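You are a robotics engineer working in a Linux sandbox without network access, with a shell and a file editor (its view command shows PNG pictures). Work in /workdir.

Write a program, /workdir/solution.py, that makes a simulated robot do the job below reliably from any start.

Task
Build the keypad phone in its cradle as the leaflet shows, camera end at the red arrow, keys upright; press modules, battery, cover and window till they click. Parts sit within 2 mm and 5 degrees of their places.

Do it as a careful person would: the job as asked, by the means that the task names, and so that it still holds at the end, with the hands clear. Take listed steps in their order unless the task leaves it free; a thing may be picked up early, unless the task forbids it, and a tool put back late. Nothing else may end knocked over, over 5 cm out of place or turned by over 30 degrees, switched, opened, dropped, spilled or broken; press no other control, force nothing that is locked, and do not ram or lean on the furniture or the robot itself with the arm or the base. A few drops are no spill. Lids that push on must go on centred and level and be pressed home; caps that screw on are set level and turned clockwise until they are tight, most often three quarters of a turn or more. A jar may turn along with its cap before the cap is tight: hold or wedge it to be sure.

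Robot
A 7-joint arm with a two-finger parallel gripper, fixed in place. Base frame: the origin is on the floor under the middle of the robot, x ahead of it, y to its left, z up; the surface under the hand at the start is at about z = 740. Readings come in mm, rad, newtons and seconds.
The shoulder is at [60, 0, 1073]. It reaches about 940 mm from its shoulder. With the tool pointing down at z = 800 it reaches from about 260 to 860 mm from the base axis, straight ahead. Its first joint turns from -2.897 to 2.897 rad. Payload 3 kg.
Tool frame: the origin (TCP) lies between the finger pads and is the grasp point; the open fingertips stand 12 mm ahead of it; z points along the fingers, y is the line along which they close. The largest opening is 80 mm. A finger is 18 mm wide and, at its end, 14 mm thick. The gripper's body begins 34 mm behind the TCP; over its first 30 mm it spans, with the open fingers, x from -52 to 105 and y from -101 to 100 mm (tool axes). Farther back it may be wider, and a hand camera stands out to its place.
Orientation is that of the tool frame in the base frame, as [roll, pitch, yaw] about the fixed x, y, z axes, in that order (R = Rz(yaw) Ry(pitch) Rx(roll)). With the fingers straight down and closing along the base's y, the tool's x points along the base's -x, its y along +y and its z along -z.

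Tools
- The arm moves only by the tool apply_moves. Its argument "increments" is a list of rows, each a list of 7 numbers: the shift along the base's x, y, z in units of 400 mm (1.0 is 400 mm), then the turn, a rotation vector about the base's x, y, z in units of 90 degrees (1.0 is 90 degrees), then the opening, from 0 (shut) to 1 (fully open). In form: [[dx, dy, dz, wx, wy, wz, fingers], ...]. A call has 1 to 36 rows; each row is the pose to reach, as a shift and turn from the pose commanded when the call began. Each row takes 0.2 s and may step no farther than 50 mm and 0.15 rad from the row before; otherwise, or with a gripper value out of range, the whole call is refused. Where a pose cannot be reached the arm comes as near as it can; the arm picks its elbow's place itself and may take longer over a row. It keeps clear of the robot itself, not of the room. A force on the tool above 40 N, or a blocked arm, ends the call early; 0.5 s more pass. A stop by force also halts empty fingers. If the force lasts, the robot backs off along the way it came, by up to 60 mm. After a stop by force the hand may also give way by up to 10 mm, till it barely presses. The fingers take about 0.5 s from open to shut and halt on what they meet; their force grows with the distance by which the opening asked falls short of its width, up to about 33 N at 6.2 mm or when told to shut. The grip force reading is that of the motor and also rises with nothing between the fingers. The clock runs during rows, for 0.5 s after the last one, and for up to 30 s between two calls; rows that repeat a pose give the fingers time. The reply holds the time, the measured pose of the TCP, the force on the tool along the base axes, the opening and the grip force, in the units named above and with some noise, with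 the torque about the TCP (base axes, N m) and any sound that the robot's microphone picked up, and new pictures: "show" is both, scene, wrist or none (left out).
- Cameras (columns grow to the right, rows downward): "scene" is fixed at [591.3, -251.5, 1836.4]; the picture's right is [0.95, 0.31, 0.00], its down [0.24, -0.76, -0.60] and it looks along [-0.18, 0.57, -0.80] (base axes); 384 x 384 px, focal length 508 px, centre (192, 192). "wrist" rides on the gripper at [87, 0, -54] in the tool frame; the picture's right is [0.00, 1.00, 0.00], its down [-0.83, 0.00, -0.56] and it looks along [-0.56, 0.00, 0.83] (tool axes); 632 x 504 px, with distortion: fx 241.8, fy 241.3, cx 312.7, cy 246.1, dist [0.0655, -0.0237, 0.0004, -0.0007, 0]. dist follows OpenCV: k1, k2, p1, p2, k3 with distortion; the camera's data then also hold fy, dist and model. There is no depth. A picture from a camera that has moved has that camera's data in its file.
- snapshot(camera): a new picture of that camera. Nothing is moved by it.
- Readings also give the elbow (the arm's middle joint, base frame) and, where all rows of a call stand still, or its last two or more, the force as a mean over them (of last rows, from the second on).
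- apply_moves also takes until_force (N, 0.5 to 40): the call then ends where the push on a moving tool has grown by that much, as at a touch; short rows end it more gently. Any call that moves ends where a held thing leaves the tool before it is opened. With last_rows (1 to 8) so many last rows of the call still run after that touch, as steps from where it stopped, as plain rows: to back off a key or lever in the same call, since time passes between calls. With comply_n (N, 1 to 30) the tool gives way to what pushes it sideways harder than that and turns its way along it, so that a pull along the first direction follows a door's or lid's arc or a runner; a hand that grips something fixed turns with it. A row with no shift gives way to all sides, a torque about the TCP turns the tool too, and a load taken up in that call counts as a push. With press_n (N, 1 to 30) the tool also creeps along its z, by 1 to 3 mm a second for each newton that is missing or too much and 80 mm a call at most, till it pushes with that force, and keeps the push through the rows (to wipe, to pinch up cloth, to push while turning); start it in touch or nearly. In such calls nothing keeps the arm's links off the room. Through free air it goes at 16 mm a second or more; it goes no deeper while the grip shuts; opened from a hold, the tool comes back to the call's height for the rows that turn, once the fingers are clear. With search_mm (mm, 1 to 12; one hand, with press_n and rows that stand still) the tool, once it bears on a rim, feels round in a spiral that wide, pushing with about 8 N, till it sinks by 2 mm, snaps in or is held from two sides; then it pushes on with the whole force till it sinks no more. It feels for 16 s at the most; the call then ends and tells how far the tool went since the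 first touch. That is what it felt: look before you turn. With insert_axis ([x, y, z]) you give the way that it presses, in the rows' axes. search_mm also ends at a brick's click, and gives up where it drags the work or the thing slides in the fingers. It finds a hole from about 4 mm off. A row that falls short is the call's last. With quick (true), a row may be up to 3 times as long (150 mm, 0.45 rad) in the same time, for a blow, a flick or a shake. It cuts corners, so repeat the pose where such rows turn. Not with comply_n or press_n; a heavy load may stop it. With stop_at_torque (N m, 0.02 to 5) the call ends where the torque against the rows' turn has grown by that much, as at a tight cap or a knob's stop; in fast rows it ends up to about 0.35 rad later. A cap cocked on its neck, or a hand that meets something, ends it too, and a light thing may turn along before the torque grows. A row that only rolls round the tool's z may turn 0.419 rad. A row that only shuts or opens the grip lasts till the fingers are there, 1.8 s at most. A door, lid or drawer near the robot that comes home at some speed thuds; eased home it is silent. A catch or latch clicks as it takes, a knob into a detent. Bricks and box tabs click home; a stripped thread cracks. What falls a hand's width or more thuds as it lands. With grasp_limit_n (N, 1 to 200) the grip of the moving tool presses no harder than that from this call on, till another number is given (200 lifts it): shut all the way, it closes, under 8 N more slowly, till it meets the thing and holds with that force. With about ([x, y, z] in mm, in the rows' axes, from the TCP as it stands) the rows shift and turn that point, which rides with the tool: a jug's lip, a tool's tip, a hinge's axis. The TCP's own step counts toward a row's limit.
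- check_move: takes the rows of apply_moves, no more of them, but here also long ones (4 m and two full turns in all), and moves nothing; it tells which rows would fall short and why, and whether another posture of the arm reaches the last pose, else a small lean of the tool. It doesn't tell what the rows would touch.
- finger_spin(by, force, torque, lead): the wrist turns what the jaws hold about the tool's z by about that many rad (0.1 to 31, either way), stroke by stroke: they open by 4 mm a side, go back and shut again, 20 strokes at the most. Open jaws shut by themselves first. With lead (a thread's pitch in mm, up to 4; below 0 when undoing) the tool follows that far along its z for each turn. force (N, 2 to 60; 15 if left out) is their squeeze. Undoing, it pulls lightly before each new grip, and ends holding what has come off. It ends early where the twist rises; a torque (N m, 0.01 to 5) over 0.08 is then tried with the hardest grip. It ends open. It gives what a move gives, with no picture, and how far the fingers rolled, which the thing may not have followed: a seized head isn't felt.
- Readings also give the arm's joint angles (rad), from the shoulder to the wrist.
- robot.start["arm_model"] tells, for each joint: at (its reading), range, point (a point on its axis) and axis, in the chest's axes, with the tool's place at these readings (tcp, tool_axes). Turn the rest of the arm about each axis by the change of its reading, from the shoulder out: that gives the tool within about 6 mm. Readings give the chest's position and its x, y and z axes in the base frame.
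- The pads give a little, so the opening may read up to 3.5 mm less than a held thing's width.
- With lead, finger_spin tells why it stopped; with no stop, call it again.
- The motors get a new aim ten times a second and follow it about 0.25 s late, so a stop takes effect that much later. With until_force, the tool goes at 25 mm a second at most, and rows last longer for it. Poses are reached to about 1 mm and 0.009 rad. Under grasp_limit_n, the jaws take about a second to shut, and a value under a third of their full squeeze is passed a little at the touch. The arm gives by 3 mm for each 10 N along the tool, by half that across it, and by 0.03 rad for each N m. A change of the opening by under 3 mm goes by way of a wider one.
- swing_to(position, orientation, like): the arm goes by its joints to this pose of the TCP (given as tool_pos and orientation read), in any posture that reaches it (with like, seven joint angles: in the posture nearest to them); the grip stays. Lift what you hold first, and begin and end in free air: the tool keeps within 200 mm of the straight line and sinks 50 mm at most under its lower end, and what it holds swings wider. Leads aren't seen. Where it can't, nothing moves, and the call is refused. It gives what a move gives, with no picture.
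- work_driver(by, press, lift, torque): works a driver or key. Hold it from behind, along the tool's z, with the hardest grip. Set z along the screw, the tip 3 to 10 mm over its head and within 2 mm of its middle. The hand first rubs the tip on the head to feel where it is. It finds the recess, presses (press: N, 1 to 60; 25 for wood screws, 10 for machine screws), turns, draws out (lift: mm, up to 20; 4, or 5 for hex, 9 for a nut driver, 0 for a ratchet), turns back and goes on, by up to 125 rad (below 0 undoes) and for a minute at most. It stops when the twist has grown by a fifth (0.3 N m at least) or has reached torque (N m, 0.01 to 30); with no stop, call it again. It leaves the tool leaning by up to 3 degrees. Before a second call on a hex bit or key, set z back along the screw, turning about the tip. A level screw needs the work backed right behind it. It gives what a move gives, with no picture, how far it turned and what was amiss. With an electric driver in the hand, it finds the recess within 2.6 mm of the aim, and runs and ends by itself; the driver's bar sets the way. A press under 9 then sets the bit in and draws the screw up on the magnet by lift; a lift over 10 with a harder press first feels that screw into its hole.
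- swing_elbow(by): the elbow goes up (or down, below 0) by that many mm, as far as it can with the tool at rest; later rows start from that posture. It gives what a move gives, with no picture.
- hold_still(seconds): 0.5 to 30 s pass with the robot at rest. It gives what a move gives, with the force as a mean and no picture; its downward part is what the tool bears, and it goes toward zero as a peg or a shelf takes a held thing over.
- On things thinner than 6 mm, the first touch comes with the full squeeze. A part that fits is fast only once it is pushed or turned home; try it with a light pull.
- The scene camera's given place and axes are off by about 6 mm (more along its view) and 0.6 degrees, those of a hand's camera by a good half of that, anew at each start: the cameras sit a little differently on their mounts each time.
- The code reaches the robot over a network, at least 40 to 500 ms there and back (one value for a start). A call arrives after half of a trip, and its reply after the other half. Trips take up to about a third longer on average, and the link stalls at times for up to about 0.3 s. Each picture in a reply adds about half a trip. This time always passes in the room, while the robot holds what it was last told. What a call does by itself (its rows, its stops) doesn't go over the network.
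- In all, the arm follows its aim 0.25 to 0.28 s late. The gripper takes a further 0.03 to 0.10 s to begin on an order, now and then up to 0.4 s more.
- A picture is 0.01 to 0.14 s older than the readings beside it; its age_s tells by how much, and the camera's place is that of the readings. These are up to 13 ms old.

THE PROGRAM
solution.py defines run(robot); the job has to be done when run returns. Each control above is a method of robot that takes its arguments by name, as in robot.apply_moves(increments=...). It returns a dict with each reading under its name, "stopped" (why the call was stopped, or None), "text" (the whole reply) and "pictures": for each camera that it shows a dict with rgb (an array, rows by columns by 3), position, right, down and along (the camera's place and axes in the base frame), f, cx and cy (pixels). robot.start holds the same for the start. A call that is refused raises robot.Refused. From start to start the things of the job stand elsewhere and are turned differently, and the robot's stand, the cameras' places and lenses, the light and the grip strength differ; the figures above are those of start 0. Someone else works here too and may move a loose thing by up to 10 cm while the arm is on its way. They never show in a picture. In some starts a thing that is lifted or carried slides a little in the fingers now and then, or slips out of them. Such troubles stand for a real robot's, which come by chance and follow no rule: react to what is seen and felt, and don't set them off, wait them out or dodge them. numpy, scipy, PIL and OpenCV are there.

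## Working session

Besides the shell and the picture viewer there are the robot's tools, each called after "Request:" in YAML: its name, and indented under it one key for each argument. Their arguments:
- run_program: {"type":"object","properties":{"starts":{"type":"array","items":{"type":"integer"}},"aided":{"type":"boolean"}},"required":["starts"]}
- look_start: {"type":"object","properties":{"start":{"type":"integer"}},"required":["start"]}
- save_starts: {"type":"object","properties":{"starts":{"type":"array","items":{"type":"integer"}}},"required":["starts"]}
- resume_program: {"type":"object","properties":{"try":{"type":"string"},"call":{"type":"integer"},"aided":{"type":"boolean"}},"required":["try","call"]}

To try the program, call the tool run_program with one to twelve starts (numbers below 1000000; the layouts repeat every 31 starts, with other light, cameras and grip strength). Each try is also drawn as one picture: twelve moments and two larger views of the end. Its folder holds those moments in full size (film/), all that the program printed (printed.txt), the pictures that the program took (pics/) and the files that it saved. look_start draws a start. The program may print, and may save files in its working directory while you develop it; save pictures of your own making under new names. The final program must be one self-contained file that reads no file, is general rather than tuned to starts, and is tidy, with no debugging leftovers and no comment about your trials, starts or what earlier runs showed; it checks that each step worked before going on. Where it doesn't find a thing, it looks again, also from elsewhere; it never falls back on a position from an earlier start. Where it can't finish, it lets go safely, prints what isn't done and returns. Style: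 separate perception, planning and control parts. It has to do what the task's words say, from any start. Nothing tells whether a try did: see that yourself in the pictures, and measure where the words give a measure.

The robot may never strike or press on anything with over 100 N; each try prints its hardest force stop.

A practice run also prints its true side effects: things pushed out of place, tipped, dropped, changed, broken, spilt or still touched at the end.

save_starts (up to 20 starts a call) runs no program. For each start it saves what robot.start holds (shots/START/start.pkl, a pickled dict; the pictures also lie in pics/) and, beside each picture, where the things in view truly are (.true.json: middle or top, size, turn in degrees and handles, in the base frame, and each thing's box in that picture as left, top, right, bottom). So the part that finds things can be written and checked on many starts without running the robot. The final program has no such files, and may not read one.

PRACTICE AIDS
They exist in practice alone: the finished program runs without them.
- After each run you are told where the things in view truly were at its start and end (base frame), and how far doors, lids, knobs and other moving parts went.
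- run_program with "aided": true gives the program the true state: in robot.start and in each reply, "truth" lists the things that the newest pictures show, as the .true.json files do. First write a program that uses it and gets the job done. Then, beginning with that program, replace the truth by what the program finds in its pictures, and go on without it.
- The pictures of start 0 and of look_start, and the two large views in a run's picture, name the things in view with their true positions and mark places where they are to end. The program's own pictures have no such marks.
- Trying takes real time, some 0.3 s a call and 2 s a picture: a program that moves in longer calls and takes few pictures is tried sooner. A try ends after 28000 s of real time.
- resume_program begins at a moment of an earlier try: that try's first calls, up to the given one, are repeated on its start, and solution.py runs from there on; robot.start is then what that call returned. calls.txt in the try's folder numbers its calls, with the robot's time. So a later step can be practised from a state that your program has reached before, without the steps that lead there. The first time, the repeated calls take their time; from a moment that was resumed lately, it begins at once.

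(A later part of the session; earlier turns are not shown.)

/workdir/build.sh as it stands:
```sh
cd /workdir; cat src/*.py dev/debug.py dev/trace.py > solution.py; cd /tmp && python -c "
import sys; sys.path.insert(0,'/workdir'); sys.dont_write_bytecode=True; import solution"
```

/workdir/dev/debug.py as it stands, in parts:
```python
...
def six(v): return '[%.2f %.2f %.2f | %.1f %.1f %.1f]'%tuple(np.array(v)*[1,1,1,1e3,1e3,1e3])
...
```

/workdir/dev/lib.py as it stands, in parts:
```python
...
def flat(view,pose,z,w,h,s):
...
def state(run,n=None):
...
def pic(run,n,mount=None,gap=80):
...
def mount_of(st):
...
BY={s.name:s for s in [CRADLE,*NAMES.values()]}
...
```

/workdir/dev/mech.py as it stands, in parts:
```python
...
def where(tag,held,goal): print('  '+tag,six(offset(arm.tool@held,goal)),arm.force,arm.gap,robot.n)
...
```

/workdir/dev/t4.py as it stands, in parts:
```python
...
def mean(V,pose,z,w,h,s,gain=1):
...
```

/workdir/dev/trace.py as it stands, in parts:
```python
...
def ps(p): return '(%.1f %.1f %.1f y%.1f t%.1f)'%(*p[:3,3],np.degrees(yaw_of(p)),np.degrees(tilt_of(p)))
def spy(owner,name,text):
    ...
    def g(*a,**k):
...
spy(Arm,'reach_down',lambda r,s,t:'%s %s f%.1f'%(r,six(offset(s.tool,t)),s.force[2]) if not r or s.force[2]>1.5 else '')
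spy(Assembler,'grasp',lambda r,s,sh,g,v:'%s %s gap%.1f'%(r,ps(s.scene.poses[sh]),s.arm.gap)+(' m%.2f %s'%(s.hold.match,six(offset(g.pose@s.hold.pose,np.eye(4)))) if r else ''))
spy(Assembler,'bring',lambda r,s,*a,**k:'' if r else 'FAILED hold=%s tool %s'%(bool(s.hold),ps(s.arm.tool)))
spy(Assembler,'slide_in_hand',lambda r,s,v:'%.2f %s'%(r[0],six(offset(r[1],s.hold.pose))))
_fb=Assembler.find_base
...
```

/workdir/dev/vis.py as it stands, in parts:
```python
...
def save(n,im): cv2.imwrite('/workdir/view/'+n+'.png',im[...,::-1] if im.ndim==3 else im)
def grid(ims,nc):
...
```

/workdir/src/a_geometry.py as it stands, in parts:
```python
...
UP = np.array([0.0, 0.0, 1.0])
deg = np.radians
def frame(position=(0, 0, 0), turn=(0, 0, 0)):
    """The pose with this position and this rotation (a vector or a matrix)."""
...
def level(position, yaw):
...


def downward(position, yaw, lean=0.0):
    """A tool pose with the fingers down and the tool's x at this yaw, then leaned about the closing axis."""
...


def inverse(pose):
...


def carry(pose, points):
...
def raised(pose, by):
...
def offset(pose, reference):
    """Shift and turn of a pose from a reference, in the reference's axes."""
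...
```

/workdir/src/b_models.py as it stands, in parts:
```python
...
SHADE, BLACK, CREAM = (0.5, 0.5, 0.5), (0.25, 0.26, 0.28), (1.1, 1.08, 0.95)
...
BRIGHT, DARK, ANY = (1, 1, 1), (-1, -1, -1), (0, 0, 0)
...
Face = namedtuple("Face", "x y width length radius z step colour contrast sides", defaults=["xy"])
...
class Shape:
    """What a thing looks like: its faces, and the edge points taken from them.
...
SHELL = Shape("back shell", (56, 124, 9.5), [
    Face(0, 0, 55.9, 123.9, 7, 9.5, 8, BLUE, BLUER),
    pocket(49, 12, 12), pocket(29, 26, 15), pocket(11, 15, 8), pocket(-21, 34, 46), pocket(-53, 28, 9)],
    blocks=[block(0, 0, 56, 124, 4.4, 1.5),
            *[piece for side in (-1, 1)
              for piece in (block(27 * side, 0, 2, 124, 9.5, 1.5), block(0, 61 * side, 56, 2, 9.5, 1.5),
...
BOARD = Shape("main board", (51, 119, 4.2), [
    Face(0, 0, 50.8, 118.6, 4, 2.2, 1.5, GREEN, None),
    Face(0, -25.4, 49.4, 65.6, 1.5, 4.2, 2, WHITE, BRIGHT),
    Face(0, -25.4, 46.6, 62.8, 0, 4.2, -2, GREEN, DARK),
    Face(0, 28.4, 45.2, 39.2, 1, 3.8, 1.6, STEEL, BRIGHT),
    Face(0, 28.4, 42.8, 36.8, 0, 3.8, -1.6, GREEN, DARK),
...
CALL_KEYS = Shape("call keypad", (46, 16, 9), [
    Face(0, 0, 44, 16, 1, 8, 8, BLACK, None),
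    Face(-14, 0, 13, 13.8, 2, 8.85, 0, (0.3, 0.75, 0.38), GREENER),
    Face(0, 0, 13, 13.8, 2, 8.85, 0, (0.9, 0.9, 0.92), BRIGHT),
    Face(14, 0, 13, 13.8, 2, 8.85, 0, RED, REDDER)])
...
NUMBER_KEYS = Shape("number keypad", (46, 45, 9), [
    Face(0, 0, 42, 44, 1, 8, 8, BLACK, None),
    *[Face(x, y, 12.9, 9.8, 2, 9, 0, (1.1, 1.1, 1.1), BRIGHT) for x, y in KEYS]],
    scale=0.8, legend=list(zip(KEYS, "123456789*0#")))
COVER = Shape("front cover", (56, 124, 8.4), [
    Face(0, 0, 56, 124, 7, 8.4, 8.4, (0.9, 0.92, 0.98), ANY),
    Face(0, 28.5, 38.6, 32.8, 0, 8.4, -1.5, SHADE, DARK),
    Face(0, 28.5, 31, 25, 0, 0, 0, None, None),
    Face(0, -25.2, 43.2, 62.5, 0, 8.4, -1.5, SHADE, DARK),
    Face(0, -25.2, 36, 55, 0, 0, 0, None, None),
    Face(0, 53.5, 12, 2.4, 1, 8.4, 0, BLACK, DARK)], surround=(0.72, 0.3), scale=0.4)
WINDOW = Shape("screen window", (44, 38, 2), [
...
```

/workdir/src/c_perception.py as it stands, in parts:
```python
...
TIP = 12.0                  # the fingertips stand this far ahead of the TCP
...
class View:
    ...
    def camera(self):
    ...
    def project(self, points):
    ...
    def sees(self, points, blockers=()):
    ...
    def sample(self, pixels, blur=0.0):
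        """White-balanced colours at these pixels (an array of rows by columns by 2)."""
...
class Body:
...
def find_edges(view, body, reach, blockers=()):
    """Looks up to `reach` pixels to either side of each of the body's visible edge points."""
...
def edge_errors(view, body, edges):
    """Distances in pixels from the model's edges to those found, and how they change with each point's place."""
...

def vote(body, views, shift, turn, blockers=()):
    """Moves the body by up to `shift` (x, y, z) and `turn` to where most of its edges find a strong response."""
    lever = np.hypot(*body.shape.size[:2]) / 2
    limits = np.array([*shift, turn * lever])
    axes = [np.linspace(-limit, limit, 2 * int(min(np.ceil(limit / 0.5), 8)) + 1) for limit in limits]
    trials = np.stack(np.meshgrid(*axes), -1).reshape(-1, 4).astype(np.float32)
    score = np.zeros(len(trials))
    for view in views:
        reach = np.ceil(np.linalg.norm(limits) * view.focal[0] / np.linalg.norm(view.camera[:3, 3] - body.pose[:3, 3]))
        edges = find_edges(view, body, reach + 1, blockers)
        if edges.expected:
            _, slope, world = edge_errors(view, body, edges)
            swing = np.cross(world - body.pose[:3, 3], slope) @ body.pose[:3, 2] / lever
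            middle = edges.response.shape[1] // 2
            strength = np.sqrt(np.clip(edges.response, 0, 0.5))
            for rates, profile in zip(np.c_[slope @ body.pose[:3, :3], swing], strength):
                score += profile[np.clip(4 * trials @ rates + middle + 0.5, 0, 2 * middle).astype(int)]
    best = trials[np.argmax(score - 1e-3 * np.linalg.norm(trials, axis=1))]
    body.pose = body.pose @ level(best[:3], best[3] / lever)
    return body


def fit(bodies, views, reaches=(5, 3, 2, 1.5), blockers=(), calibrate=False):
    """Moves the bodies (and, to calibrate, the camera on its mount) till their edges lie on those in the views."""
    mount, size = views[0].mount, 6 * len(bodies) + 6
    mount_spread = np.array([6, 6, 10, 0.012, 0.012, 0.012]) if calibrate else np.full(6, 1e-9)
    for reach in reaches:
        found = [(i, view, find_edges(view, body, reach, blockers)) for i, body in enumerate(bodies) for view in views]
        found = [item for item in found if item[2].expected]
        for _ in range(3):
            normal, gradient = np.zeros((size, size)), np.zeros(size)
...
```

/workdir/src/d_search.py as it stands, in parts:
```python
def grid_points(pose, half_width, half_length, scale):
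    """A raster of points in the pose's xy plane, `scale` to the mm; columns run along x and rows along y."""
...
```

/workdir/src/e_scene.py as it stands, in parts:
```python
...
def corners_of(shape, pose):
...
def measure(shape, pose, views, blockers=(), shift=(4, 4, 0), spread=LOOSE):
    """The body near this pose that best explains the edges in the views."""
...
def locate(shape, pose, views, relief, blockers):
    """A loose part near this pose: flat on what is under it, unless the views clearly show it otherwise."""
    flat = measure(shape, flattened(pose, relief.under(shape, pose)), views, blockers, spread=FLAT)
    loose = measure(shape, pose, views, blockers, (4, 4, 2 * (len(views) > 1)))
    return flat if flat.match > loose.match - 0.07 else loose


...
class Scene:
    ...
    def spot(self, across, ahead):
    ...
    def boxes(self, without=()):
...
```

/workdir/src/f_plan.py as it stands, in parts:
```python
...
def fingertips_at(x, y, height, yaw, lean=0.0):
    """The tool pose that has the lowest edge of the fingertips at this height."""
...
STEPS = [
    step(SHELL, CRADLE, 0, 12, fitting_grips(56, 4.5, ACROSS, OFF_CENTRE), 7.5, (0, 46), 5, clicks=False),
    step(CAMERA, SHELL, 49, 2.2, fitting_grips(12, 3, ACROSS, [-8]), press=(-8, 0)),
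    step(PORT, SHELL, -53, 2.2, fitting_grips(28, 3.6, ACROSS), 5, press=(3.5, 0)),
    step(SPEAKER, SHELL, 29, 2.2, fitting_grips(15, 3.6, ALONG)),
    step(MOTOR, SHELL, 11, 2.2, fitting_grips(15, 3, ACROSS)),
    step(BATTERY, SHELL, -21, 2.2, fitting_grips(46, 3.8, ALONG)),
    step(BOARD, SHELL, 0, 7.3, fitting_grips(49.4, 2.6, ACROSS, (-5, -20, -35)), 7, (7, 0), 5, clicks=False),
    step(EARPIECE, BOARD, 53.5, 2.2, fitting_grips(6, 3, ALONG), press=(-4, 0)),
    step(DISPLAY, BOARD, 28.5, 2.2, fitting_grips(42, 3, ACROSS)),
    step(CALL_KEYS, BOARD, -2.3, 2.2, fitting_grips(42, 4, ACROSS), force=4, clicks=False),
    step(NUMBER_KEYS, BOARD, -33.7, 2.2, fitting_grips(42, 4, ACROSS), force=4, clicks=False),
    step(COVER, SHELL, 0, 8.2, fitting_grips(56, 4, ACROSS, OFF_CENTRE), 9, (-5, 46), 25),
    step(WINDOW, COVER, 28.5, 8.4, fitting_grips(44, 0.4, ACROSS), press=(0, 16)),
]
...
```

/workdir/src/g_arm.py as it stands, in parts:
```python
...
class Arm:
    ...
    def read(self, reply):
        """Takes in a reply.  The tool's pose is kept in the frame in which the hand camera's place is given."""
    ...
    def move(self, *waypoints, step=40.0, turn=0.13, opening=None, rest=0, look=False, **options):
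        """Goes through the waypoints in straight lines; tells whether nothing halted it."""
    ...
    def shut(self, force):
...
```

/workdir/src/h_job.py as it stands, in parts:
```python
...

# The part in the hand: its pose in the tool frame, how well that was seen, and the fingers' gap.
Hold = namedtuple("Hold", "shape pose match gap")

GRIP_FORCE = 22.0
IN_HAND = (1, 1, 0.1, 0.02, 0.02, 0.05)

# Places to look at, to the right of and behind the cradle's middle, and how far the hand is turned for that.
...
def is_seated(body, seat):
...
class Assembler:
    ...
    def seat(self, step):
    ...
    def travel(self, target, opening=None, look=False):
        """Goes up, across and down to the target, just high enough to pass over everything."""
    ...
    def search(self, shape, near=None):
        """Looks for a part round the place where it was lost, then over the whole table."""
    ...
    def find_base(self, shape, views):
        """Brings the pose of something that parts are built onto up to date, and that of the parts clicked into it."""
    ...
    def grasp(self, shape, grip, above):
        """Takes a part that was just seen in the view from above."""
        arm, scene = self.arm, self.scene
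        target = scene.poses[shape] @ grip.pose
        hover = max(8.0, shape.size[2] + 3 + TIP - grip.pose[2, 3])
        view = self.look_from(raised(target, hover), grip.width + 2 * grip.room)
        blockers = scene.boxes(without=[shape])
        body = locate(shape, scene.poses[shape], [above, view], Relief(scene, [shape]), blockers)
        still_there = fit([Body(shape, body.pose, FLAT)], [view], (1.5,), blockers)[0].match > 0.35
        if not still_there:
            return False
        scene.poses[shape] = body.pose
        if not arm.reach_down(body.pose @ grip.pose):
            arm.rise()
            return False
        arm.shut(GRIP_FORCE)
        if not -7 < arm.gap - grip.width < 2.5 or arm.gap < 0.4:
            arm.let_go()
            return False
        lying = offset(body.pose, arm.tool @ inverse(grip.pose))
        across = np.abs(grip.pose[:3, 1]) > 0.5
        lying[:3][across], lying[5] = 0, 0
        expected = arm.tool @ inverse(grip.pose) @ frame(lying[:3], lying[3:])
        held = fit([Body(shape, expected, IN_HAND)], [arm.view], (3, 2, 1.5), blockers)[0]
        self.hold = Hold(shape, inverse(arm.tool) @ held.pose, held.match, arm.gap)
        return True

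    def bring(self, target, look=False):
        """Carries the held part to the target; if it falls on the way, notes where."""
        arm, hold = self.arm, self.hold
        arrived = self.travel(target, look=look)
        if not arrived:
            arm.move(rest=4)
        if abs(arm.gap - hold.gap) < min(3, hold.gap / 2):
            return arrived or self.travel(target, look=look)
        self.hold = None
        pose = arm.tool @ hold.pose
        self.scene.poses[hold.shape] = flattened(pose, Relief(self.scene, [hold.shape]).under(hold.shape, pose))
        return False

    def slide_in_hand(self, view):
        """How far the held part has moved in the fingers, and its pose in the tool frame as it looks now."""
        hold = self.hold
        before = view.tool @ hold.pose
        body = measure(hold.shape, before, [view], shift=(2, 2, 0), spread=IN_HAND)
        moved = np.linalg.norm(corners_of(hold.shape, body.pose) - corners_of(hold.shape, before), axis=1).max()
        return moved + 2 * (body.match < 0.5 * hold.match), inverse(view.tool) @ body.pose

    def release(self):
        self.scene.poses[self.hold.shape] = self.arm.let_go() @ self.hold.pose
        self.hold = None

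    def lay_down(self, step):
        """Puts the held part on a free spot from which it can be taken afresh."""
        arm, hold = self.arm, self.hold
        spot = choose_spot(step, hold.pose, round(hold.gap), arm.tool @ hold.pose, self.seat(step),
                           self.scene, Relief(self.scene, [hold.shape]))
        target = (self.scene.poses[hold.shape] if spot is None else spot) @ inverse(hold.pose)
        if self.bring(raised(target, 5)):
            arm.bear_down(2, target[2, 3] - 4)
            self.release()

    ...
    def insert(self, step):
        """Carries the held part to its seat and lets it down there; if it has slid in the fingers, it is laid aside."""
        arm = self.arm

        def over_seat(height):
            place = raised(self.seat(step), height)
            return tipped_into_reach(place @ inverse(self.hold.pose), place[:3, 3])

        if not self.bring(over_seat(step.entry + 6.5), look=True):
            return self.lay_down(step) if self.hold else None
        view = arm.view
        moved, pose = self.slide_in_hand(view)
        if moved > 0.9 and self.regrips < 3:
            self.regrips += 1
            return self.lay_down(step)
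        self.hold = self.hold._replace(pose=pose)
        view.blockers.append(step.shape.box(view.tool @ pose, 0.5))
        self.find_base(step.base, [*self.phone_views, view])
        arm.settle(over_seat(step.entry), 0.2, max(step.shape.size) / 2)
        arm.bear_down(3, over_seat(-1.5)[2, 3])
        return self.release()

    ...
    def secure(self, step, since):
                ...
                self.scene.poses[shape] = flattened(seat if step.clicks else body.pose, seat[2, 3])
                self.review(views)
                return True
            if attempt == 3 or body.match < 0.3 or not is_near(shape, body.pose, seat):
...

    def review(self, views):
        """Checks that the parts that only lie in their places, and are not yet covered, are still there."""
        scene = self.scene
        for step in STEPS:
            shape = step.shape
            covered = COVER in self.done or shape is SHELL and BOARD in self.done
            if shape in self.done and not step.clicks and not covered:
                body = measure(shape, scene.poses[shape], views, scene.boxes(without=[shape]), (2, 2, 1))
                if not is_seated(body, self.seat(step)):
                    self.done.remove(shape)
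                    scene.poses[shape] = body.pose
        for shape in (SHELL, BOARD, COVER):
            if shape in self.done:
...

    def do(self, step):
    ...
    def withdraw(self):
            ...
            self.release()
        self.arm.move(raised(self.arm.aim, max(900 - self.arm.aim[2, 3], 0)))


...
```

View /workdir/runs/019_start7/film.png

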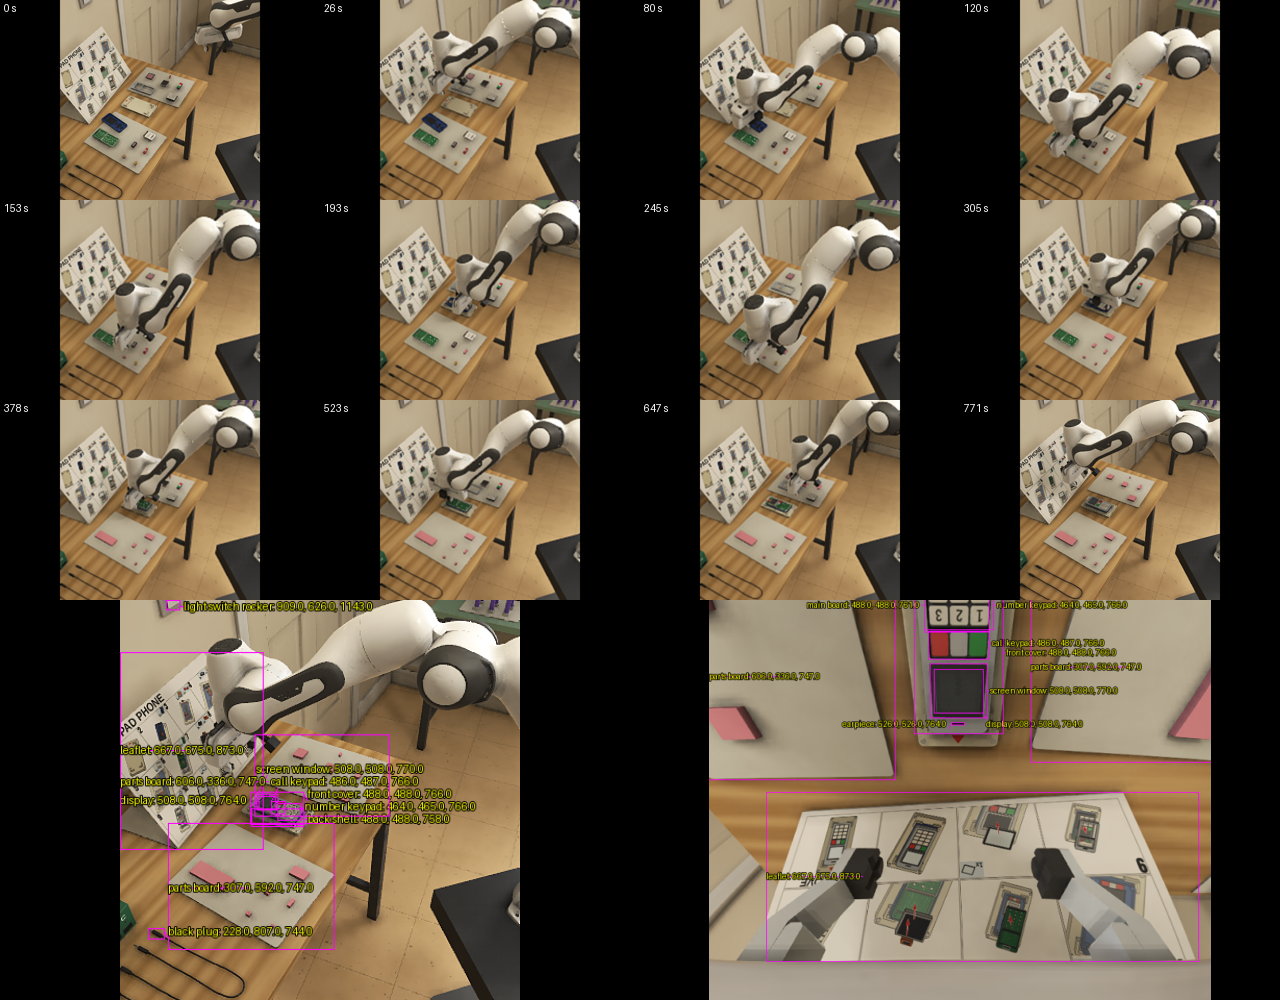

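```bash
cd /workdir; cat > /tmp/v.py <<'E'
import sys; sys.path.insert(0,'/workdir/dev')
from lib import *
run='019_start7'
ims=[pic(run,n).rgb for n in (101,102,109,110)]
save('a',np.vstack([np.hstack(ims[:2]),np.hstack(ims[2:])]))
E
python /tmp/v.py; cat dev/vis.py | head -30
```

```text
import numpy as np, cv2, pickle
def project(pic,P):
    P=np.asarray(P,float)-np.asarray(pic['position'])
    z=P@np.asarray(pic['along']); x=P@np.asarray(pic['right'])/z; y=P@np.asarray(pic['down'])/z
    if 'dist' in pic:
        k1,k2,p1,p2,k3=pic['dist']; r2=x*x+y*y; k=1+k1*r2+k2*r2*r2+k3*r2**3
        x,y=x*k+2*p1*x*y+p2*(r2+2*x*x), y*k+p1*(r2+2*y*y)+2*p2*x*y
        bad=(z<=0)|(r2>3.2); x=np.where(bad,1e3,x)
    return np.stack([pic['cx']+pic['f']*x,pic['cy']+pic.get('fy',pic['f'])*y],-1)
def ortho(pic,c,ex,ey,w,h,s,interp=cv2.INTER_CUBIC):
    """w,h in mm, s px/mm; ey up"""
    u=(np.arange(int(w*s))-(int(w*s)-1)/2)/s; v=-(np.arange(int(h*s))-(int(h*s)-1)/2)/s
    P=np.asarray(c)+u[None,:,None]*np.asarray(ex)+v[:,None,None]*np.asarray(ey)
    q=project(pic,P).astype(np.float32)
    return cv2.remap(pic['rgb'],q[...,0],q[...,1],interp)
def axes(deg):
    y=np.radians(deg); return np.array([np.cos(y),np.sin(y),0]),np.array([-np.sin(y),np.cos(y),0])
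def save(n,im): cv2.imwrite('/workdir/view/'+n+'.png',im[...,::-1] if im.ndim==3 else im)
def grid(ims,nc):
    h=max(i.shape[0] for i in ims); w=max(i.shape[1] for i in ims)
    ims=[np.pad(i if i.ndim==3 else np.dstack([i]*3),((0,h-i.shape[0]),(0,w-i.shape[1]),(0,0))) for i in ims]
    while len(ims)%nc: ims.append(np.zeros_like(ims[0]))
    return np.vstack([np.hstack(ims[i:i+nc]) for i in range(0,len(ims),nc)])
from scipy.spatial.transform import Rotation as Rot
def corrected(p,x):
    R0=np.column_stack([p[k] for k in('right','down','along')]); q=dict(p)
    R=R0@Rot.from_rotvec(x[3:6]).as_matrix()
    q['position']=p['position']+R0@np.asarray(x[:3]); q['right'],q['down'],q['along']=R.T
    return q
X10=[-0.2471, 1.1939, 7.7411, 0.0001, 0.0008, 0.0062]Traceback (most recent call last):
  File "/tmp/v.py", line 4, in <module>
    ims=[pic(run,n).rgb for n in (101,102,109,110)]
         ~~~^^^^^^^
  File "/workdir/dev/lib.py", line 33, in pic
    p=json.load(open(f'/workdir/runs/{run}/pics/{n:03d}_wrist.json')); p['rgb']=cv2.imread(f'/workdir/runs/{run}/pics/{n:03d}_wrist.png')[...,::-1].copy()
                ~~~~^^^^^^^^^^^^^^^^^^^^^^^^^^^^^^^^^^^^^^^^^^^^^^^^
FileNotFoundError: [Errno 2] No such file or directory: '/workdir/runs/019_start7/pics/101_wrist.json'
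```

```bash
cd /workdir; ls runs/019_start7/pics | wc -l; ls runs/019_start7/pics | tr '\n' ' ' | cut -c1-1500; ls runs/019_start7/pics | tail -8; du -sh runs; df -h . | tail -1
```

```text
224
000_scene.json 000_scene.png 000_wrist.json 000_wrist.png 001_wrist.json 001_wrist.png 002_wrist.json 002_wrist.png 004_wrist.json 004_wrist.png 005_wrist.json 005_wrist.png 007_wrist.json 007_wrist.png 008_wrist.json 008_wrist.png 010_wrist.json 010_wrist.png 011_wrist.json 011_wrist.png 018_wrist.json 018_wrist.png 020_wrist.json 020_wrist.png 024_wrist.json 024_wrist.png 026_wrist.json 026_wrist.png 053_wrist.json 053_wrist.png 054_wrist.json 054_wrist.png 055_wrist.json 055_wrist.png 057_wrist.json 057_wrist.png 060_wrist.json 060_wrist.png 062_wrist.json 062_wrist.png 076_wrist.json 076_wrist.png 077_wrist.json 077_wrist.png 078_wrist.json 078_wrist.png 080_wrist.json 080_wrist.png 085_wrist.json 085_wrist.png 087_wrist.json 087_wrist.png 099_wrist.json 099_wrist.png 100_wrist.json 100_wrist.png 113_wrist.json 113_wrist.png 114_wrist.json 114_wrist.png 115_wrist.json 115_wrist.png 117_wrist.json 117_wrist.png 120_wrist.json 120_wrist.png 121_wrist.json 121_wrist.png 135_wrist.json 135_wrist.png 136_wrist.json 136_wrist.png 137_wrist.json 137_wrist.png 139_wrist.json 139_wrist.png 144_wrist.json 144_wrist.png 145_wrist.json 145_wrist.png 161_wrist.json 161_wrist.png 162_wrist.json 162_wrist.png 163_wrist.json 163_wrist.png 164_wrist.json 164_wrist.png 169_wrist.json 169_wrist.png 170_wrist.json 170_wrist.png 183_wrist.json 183_wrist.png 184_wrist.json 184_wrist.png 193_wrist.json 193_wrist.png 194_wrist.json 194_wrist.png 195_wrist.json 195_wrist.png 196_wrist.json 196_wr
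451_wrist.json
451_wrist.png
452_wrist.json
452_wrist.png
462_wrist.json
462_wrist.png
463_wrist.json
463_wrist.png
814M	runs
/dev/vda        252G  2.3G   79G   3% /
```

```bash
cd /workdir; cat >> dev/lib.py <<'E'
def nth(run,k,mount=None,gap=80):
    fs=sorted(glob.glob(f'/workdir/runs/{run}/pics/*_wrist.json'),key=lambda f:int(os.path.basename(f).split('_')[0]))
    return pic(run,int(os.path.basename(fs[k]).split('_')[0]),mount,gap)
E
cat > /tmp/v.py <<'E'
import sys; sys.path.insert(0,'/workdir/dev')
from lib import *
run='019_start7'
ims=[nth(run,n).rgb for n in (101,102,109,110)]
save('a',np.vstack([np.hstack(ims[:2]),np.hstack(ims[2:])]))
E
python /tmp/v.py
```

```text
(no output)
```

View /workdir/view/a.png

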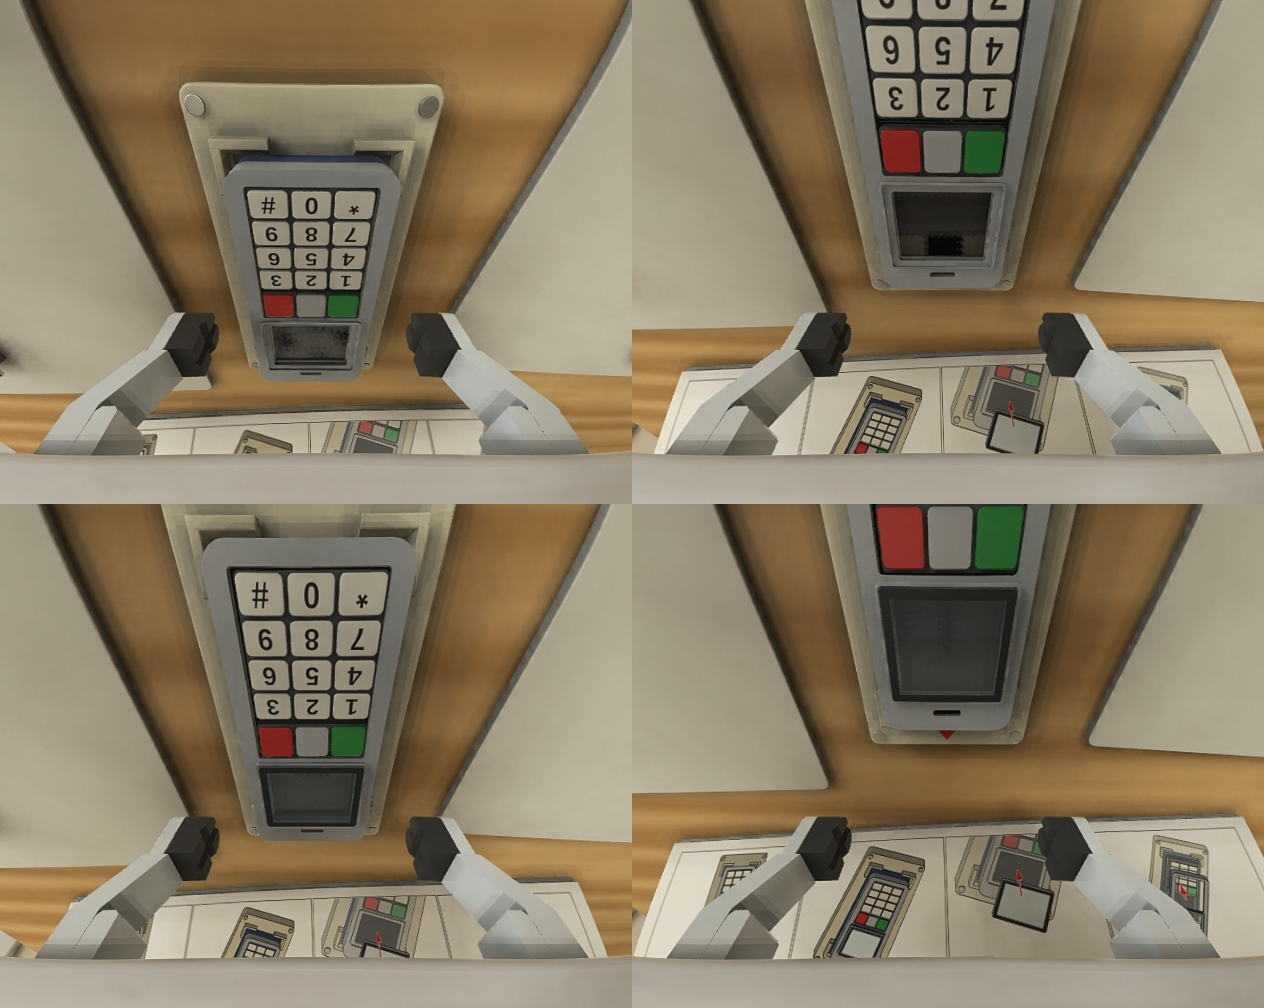

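```bash
cd /workdir; cat > /tmp/v.py <<'E'
import sys; sys.path.insert(0,'/workdir/dev')
from lib import *
def crop(run,n,z=5): 
    return cv2.resize(nth(run,n).rgb[290:370,282:344],None,fx=z,fy=z,interpolation=cv2.INTER_CUBIC)
ims=[crop('019_start7',n) for n in (57,61,65,69,58,62,66,70)]
save('a',grid(ims,4))
E
python /tmp/v.py
```

```text
(no output)
```

View /workdir/view/a.png

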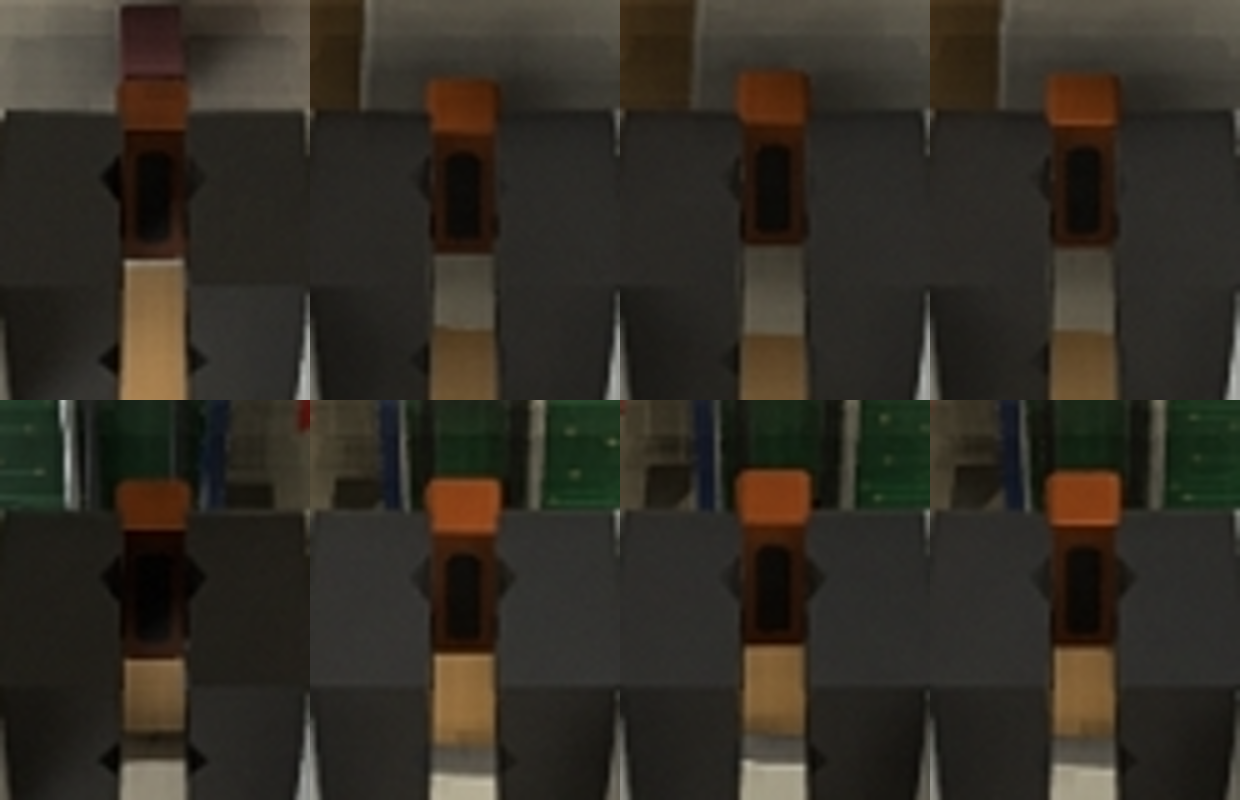

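```bash
cd /workdir; python - <<'E'
import re
def sub(f,a,b):
    s=open(f).read(); assert s.count(a)==1,(f,a,s.count(a)); open(f,'w').write(s.replace(a,b))
f='src/c_perception.py'
s=open(f).read()
i=s.index('def vote('); j=s.index('def fit(')
s=s[:i]+'''def best_motion(limits, rates, profiles):
    """The motion within the limits (mm) that brings most edges onto a strong response.

    Each edge moves by its rates (pixels to the mm) along its profile, which has four entries to the pixel."""
    axes = [np.linspace(-limit, limit, 2 * int(min(np.ceil(limit / 0.4), 10)) + 1) for limit in limits]
    trials = np.stack(np.meshgrid(*axes), -1).reshape(-1, len(limits)).astype(np.float32)
    score = -1e-3 * np.linalg.norm(trials, axis=1)
    for rate, profile in zip(rates, profiles):
        middle = len(profile) // 2
        score += profile[np.clip(4 * trials @ rate + middle + 0.5, 0, 2 * middle).astype(int)]
    return trials[np.argmax(score)]


def vote(body, views, shift, turn, blockers=()):
    """Moves the body by up to `shift` (x, y, z) and `turn` to where most of its edges find a strong response."""
    lever = np.hypot(*body.shape.size[:2]) / 2
    limits, rates, profiles = [*shift, turn * lever], [], []
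    for view in views:
        reach = np.ceil(np.linalg.norm(limits) * view.focal[0] / np.linalg.norm(view.camera[:3, 3] - body.pose[:3, 3]))
        edges = find_edges(view, body, reach + 1, blockers)
        if edges.expected:
            _, slope, world = edge_errors(view, body, edges)
            swing = np.cross(world - body.pose[:3, 3], slope) @ body.pose[:3, 2] / lever
            rates.extend(np.c_[slope @ body.pose[:3, :3], swing])
            profiles.extend(np.sqrt(np.clip(edges.response, 0, 0.5)))
    best = best_motion(limits, rates, profiles)
    body.pose = body.pose @ level(best[:3], best[3] / lever)
    return body


def colour_slopes(view, pixels, direction):
    """How the colours change at the pixels in the direction, relative to their brightness."""
    ahead, behind = (view.sample(pixels + side * direction, blur=0.7) for side in (0.75, -0.75))
    return (ahead - behind) / ((ahead + behind).mean(-1, keepdims=True) / 2 + 40)


def slid_pose(shape, held, before, after):
    """The pose in the tool frame of a held part, from how its edges have moved since an earlier view."""
    half = shape.size[:2] / 2 + 0.7
    points = np.concatenate([grid_points(before.tool @ held @ frame(z * UP), *half, 2).reshape(-1, 3)
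                             for z in (0, shape.face_z)])
    points = points[before.sees(points)][:30000]
    pixels = before.project(points)
    slopes = np.stack([colour_slopes(before, pixels[:, None], axis)[:, 0] for axis in np.eye(2)], 1)
    directions, strengths, _ = np.linalg.svd(slopes)
    strong = np.flatnonzero(strengths[:, 0] > 0.1)
    strong = strong[::len(strong) // 600 + 1]
    if not len(strong):
        return held
    points, pixels, across = points[strong], pixels[strong], directions[strong, :, 0]
    line = pixels[:, None] + np.arange(-20, 20.1, 0.25)[:, None] * across[:, None]
    profiles = np.linalg.norm(colour_slopes(after, line, across[:, None]), axis=2)
    lever = max(np.abs(carry(inverse(before.tool), points)[:, 0]).max(), 10)
    pivot = frame((0, 0, TIP - 2))

    def motion(x, z, pitch):
        return pivot @ frame((x, 0, z), (0, pitch / lever, 0)) @ inverse(pivot)

    moved = [before.project(carry(before.tool @ motion(*axis) @ inverse(before.tool), points)) for axis in np.eye(3)]
    rates = np.sum((moved - pixels) * across, 2).T
    return motion(*best_motion((6, 0, 6 * (lever > 15)), rates, np.sqrt(np.minimum(profiles, 0.5)))) @ held


'''+s[j:]
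open(f,'w').write(s)
E
cat > /tmp/v.py <<'E'
import sys; sys.path.insert(0,'/workdir/dev')
from lib import *
import re,time
ST={s.shape.name:s for s in STEPS}
for run in ('019_start7','019_start8','019_start3','019_start1'):
    m=mount_of(state(run)); out=[]
    for l in open(f'runs/{run}/log.txt'):
        if ' recognise ' in l: name=re.search(r'recognise (.*?) \(',l).group(1)
        if ' choose_grip ' in l: g=re.search(r'at\((\S+) (\S+) (\S+)\) yaw(\S+)',l).groups()
        if ' grasp True' in l: k=int(l.split()[0].split('/')[1]); gap=float(re.search(r'gap(\S+)',l).group(1))
        if ' slide_in_hand' in l:
            k2=int(l.split()[0].split('/')[1]); x,y,z,yaw=map(float,g)
            held=inverse(fingertips_at(x,y,z,deg(yaw)))
            t=time.time(); p=slid_pose(BY[name],held,nth(run,k,m,gap),nth(run,k2,m,gap))
            o=offset(p@inverse(held),np.eye(4))
            out.append('%s %d: %.1f %.0f'%(name[-6:],k,o[0],o[4]*1e3))
    print(run,' | '.join(out),time.time()-t)
E
python /tmp/v.py
```

```text
019_start7  shell 11: 0.0 0 | camera 17: 0.0 0 | g port 23: 0.0 0 | peaker 31: 0.0 0 |  motor 37: 0.6 0 | attery 43: 0.0 0 |  board 51: 0.0 0 | rpiece 57: 0.0 0 | rpiece 61: 0.0 0 | rpiece 65: 0.0 0 | rpiece 69: 0.0 0 | isplay 81: 0.0 0 | keypad 87: 0.0 0 | keypad 93: 0.0 0 |  cover 99: -0.1 10 | window 105: 0.0 0 0.16217875480651855
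019_start8  shell 11: 0.0 0 | camera 17: 0.0 0 | g port 23: 0.0 0 | peaker 31: 0.0 0 |  motor 39: 0.0 0 |  motor 43: 0.0 0 | attery 49: 0.0 0 |  board 57: 0.0 0 | rpiece 74: 0.0 0 | isplay 83: 0.0 0 | keypad 89: 0.0 0 | keypad 97: 0.0 0 |  cover 103: 0.0 0 |  cover 107: 0.0 0 | window 113: 0.0 0 0.26123785972595215
019_start3  shell 11: 0.0 0 | camera 17: 0.0 0 | g port 25: 0.0 0 | peaker 36: 0.0 0 |  motor 44: 0.0 0 | attery 50: 0.0 0 |  board 61: 0.0 0 | rpiece 70: 0.0 0 | isplay 76: 0.0 0 | keypad 82: 0.0 0 0.16141819953918457
019_start1  shell 11: 0.0 0 | camera 17: 0.0 0 | g port 23: 0.0 0 | peaker 31: 0.0 0 |  motor 39: 0.0 0 |  motor 43: 0.0 0 | attery 49: 0.0 0 |  board 57: 0.0 0 | rpiece 63: 0.0 0 | isplay 69: 0.0 0 |  board 83: 0.0 0 | keypad 91: 0.0 0 0.16910171508789062
```

```bash
cd /workdir; cat > dev/ed.py <<'E'
def sub(f,a,b):
    f='/workdir/'+f; s=open(f).read(); assert s.count(a)==1,(f,a,s.count(a)); open(f,'w').write(s.replace(a,b))
def between(f,a,b,new):
    f='/workdir/'+f; s=open(f).read(); i=s.index(a); j=s.index(b,i+1) if b else len(s); open(f,'w').write(s[:i]+new+s[j:])
E
python - <<'E'
import sys; sys.path.insert(0,'/workdir/dev')
from ed import *
f='src/c_perception.py'
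sub(f,'def best_motion(limits, rates, profiles):','def best_motion(limits, step, rates, profiles):')
sub(f,'2 * int(min(np.ceil(limit / 0.4), 10)) + 1)','2 * int(np.ceil(limit / step)) + 1)')
sub(f,'best = best_motion(limits, rates, profiles)','best = best_motion(limits, 0.5, rates, profiles)')
between(f,'    lever = max(np.abs(carry(inverse(before.tool)','def fit(','''    lever = np.abs(carry(inverse(before.tool), points)[:, 0]).max()
    pivot = frame((0, 0, TIP - 2))

    def motion(along, swing):
        return pivot @ frame((along, 0, 0), (0, swing / lever, 0)) @ inverse(pivot)

    moved = [before.project(carry(before.tool @ motion(*axis) @ inverse(before.tool), points)) for axis in np.eye(2)]
    rates = np.sum((moved - pixels) * across, 2).T
    return motion(*best_motion((7, 7 * (lever > 20)), 0.2, rates, np.sqrt(np.minimum(profiles, 0.5)))) @ held


''')
sub(f,"points = points[before.sees(points)][:30000]","points = points[before.sees(points)]")
sub(f,"*half, 2).reshape(-1, 3)","*half, 2.5 * shape.scale).reshape(-1, 3)")
f='src/b_models.py'
sub(f,'''COVER = Shape("front cover", (56, 124, 8.4), [
    Face(0, 0, 56, 124, 7, 8.4, 8.4, (0.9, 0.92, 0.98), ANY),
    Face(0, 28.5, 38.6, 32.8, 0, 8.4, -1.5, SHADE, DARK),''','''COVER = Shape("front cover", (56, 124, 9), [
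    Face(0, 0, 56, 124, 7, 8.9, 8.9, (0.9, 0.92, 0.98), ANY),
    Face(0, 28.5, 38.6, 32.8, 0, 8.9, -1.5, SHADE, DARK),''')
sub(f,"62.5, 0, 8.4,","62.5, 0, 8.9,"); sub(f,"12, 2.4, 1, 8.4,","12, 2.4, 1, 8.9,")
f='src/f_plan.py'
sub(f,"step(BOARD, SHELL, 0, 7.3,","step(BOARD, SHELL, 0, 7.8,")
for a in ("EARPIECE, BOARD, 53.5,","DISPLAY, BOARD, 28.5,","CALL_KEYS, BOARD, -2.3,","NUMBER_KEYS, BOARD, -33.7,"): sub(f,a+" 2.2",a+" 1.8")
sub(f,"step(COVER, SHELL, 0, 8.2,","step(COVER, SHELL, 0, 9.3,"); sub(f,"COVER, 28.5, 8.4,","COVER, 28.5, 8.6,")
f='src/e_scene.py'
sub(f,"return flat if flat.match > loose.match - 0.07 else loose","return flat if flat.match > loose.match - (0.07 if max(shape.size) > 100 else 0.25) else loose")
f='src/h_job.py'
sub(f,'''# The part in the hand: its pose in the tool frame, how well that was seen, and the fingers' gap.
Hold = namedtuple("Hold", "shape pose match gap")''','''# The part in the hand: its pose in the tool frame, and the view of it as the fingers had just shut.
Hold = namedtuple("Hold", "shape pose view")''')
sub(f,"IN_HAND = (1, 1, 0.1, 0.02, 0.02, 0.05)\n","")
sub(f,'''        held = fit([Body(shape, expected, IN_HAND)], [arm.view], (3, 2, 1.5), blockers)[0]
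        self.hold = Hold(shape, inverse(arm.tool) @ held.pose, held.match, arm.gap)
''','''        spread = (*np.where(across, 1, 0.002), 1e-4, 1e-4, 0.01)
        held = fit([Body(shape, expected, spread)], [arm.view], (3, 2, 1.5), blockers)[0]
        self.hold = Hold(shape, inverse(arm.tool) @ held.pose, arm.view)
''')
sub(f,"if abs(arm.gap - hold.gap) < min(3, hold.gap / 2):","if abs(arm.gap - hold.view.gap) < min(3, hold.view.gap / 2):")
between(f,"    def slide_in_hand(","    def release(","")
sub(f,"round(hold.gap)","round(arm.gap)")
sub(f,'''        view = arm.view
        moved, pose = self.slide_in_hand(view)
        if moved > 0.9 and self.regrips < 3:
            self.regrips += 1
            return self.lay_down(step)
        self.hold = self.hold._replace(pose=pose)
''','''        view, (shape, before, first_view) = arm.view, self.hold
        pose = slid_pose(shape, before, first_view, view)
        moved = np.linalg.norm(corners_of(shape, pose) - corners_of(shape, before), axis=1).max()
        self.hold = Hold(shape, pose, view)
        if moved > 1.2 and self.regrips < 3:
            self.regrips += 1
            return self.lay_down(step)
''')
between(f,"    def review(","    def do(",'''    def review(self, views):
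        """Checks that the keypads, which only lie in their places, are still there until they are covered."""
        scene = self.scene
        for step in STEPS:
            shape = step.shape
            if shape in (CALL_KEYS, NUMBER_KEYS) and shape in self.done and COVER not in self.done:
                body = measure(shape, scene.poses[shape], views, scene.boxes(without=[shape]), (2, 2, 1))
                if not is_seated(body, self.seat(step)):
                    self.done.remove(shape)
                    scene.poses[shape] = body.pose

''')
sub(f,'''                self.review(views)
''','''                if any(other.base is shape for other in STEPS):
                    self.find_base(shape, views)
                self.review(views)
''')
sub(f,'''        self.arm.move(raised(self.arm.aim, max(900 - self.arm.aim[2, 3], 0)))
''','''        if self.scene:
            self.travel(downward(self.scene.spot(0, -100) + 170 * UP, self.scene.facing + np.pi), opening=80)
''')
f='dev/trace.py'
between(f,"spy(Assembler,'grasp'","spy(Assembler,'bring'",'''def gr(r,s,sh,g,v):
    t='%s %s gap%.1f'%(r,ps(s.scene.poses[sh]),s.arm.gap)
    if r:
        p=s.arm.tool@s.hold.pose; b=fit([Body(sh,p,(1,1,.1,.02,.02,.05))],[s.arm.view],(3,2,1.5))[0]; m=fit([Body(sh,p,[1e-4]*6)],[s.arm.view],(1.5,))[0].match
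        t+=' m%.2f %s free m%.2f %s'%(m,six(offset(g.pose@s.hold.pose,np.eye(4))),b.match,six(offset(b.pose,p)))
    return t
spy(Assembler,'grasp',gr)
''')
between(f,"spy(Assembler,'slide_in_hand'","_fb=",'''spy(None,'slid_pose',lambda r,sh,h,a,b:'%.2f %s'%(np.linalg.norm(corners_of(sh,r)-corners_of(sh,h),axis=1).max(),six(offset(r,h))))
''')
E
sh build.sh; cat > dev/sum.py <<'E'
import sys,re,glob
"""one line for each start: what happened to each part"""
for d in sorted(glob.glob('/workdir/runs/%s_start*'%sys.argv[1]),key=lambda d:int(d.split('start')[-1])):
    out=[];cur=''
    try: L=open(d+'/log.txt').read().split('\n')
    except: continue
    for l in L:
        w=l.split()
        if not w: continue
        if 'Traceback' in l: cur+=' CRASH'
        if 'heard: pop' in l or ('heard' in l and 'snap' not in l): cur+='{%s}'%l.split('heard:')[1].split('/')[0].strip()[:12]
        if 'out of reach' in l: cur+='R'
        if '40 N' in l or 'too high' in l or 'blocked' in l: cur+='F!'
        if len(w)<2: continue
        if w[1]=='identify' and len(w)<12: cur+='?'
        elif w[1]=='recognise':
            if '-> None' in l: cur+='n'
            else:
                a=re.findall(r'\((\S+) (\S+) (\S+) y(\S+) t(\S+)\)',l); 
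                if abs(float(a[0][0])-float(a[1][0]))+abs(float(a[0][1])-float(a[1][1]))>8 and not cur.endswith('D'): cur+='m'
        elif w[1]=='grasp': cur+='g' if w[2]=='True' else 'x'
        elif w[1]=='bring': cur+='D' if 'hold=False' in l else 'B'
        elif w[1]=='slid_pose' and float(w[2])>.5: cur+='s%.0f'%float(w[2])
        elif w[1]=='choose_spot': cur+='L'
        elif w[1]=='wiggle': cur+='w'
        elif w[1]=='inspect': cur+='i'
        elif w[1]=='bear_down' and 'SNAP' in l: cur+='*'
        elif w[0]=='not': cur+='~'
        elif w[1]=='do':
            n=re.search(r'do (.*) (True|False) t=(\d+)',l)
            nm=n.group(1).split(); nm=(nm[0] if 'keypad' in nm else nm[-1])[:4]
            if cur not in ('gi','g*i','gi*i') or n.group(2)=='False': out.append('%s:%s%s'%(nm,cur,'' if n.group(2)=='True' else ' FAIL'))
            cur=''; t=n.group(3)
    print(d.split('start')[-1],'t=%s'%t if 't' in dir() else '',' '.join(out),cur,'=>',open(d+'/printed.txt').read().strip()[-60:])
E
python dev/sum.py 019
```

```text
1 t=945 moto:gLg*i disp:g*i~ boar:i~i~wi~wi~gi~wi call:gi~ boar:i~wi~wi~wi~gDn??? FAIL  =>  done: main board, number keypad, front cover, screen window
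3 t=921 loud:xgi*i boar:xmgi earp:xg*i call:gi~wi~ boar:i~i~wi~wi~gDn??? FAIL  =>  done: main board, number keypad, front cover, screen window
7 t=769 earp:gLgLgLgii disp:gDg*i cove:mg*i  => The phone is assembled.
8 t=849 moto:gLg*i earp:n?gLg*i disp:mgLg*i call:gi~wi cove:gLg*i  => The phone is assembled.
```

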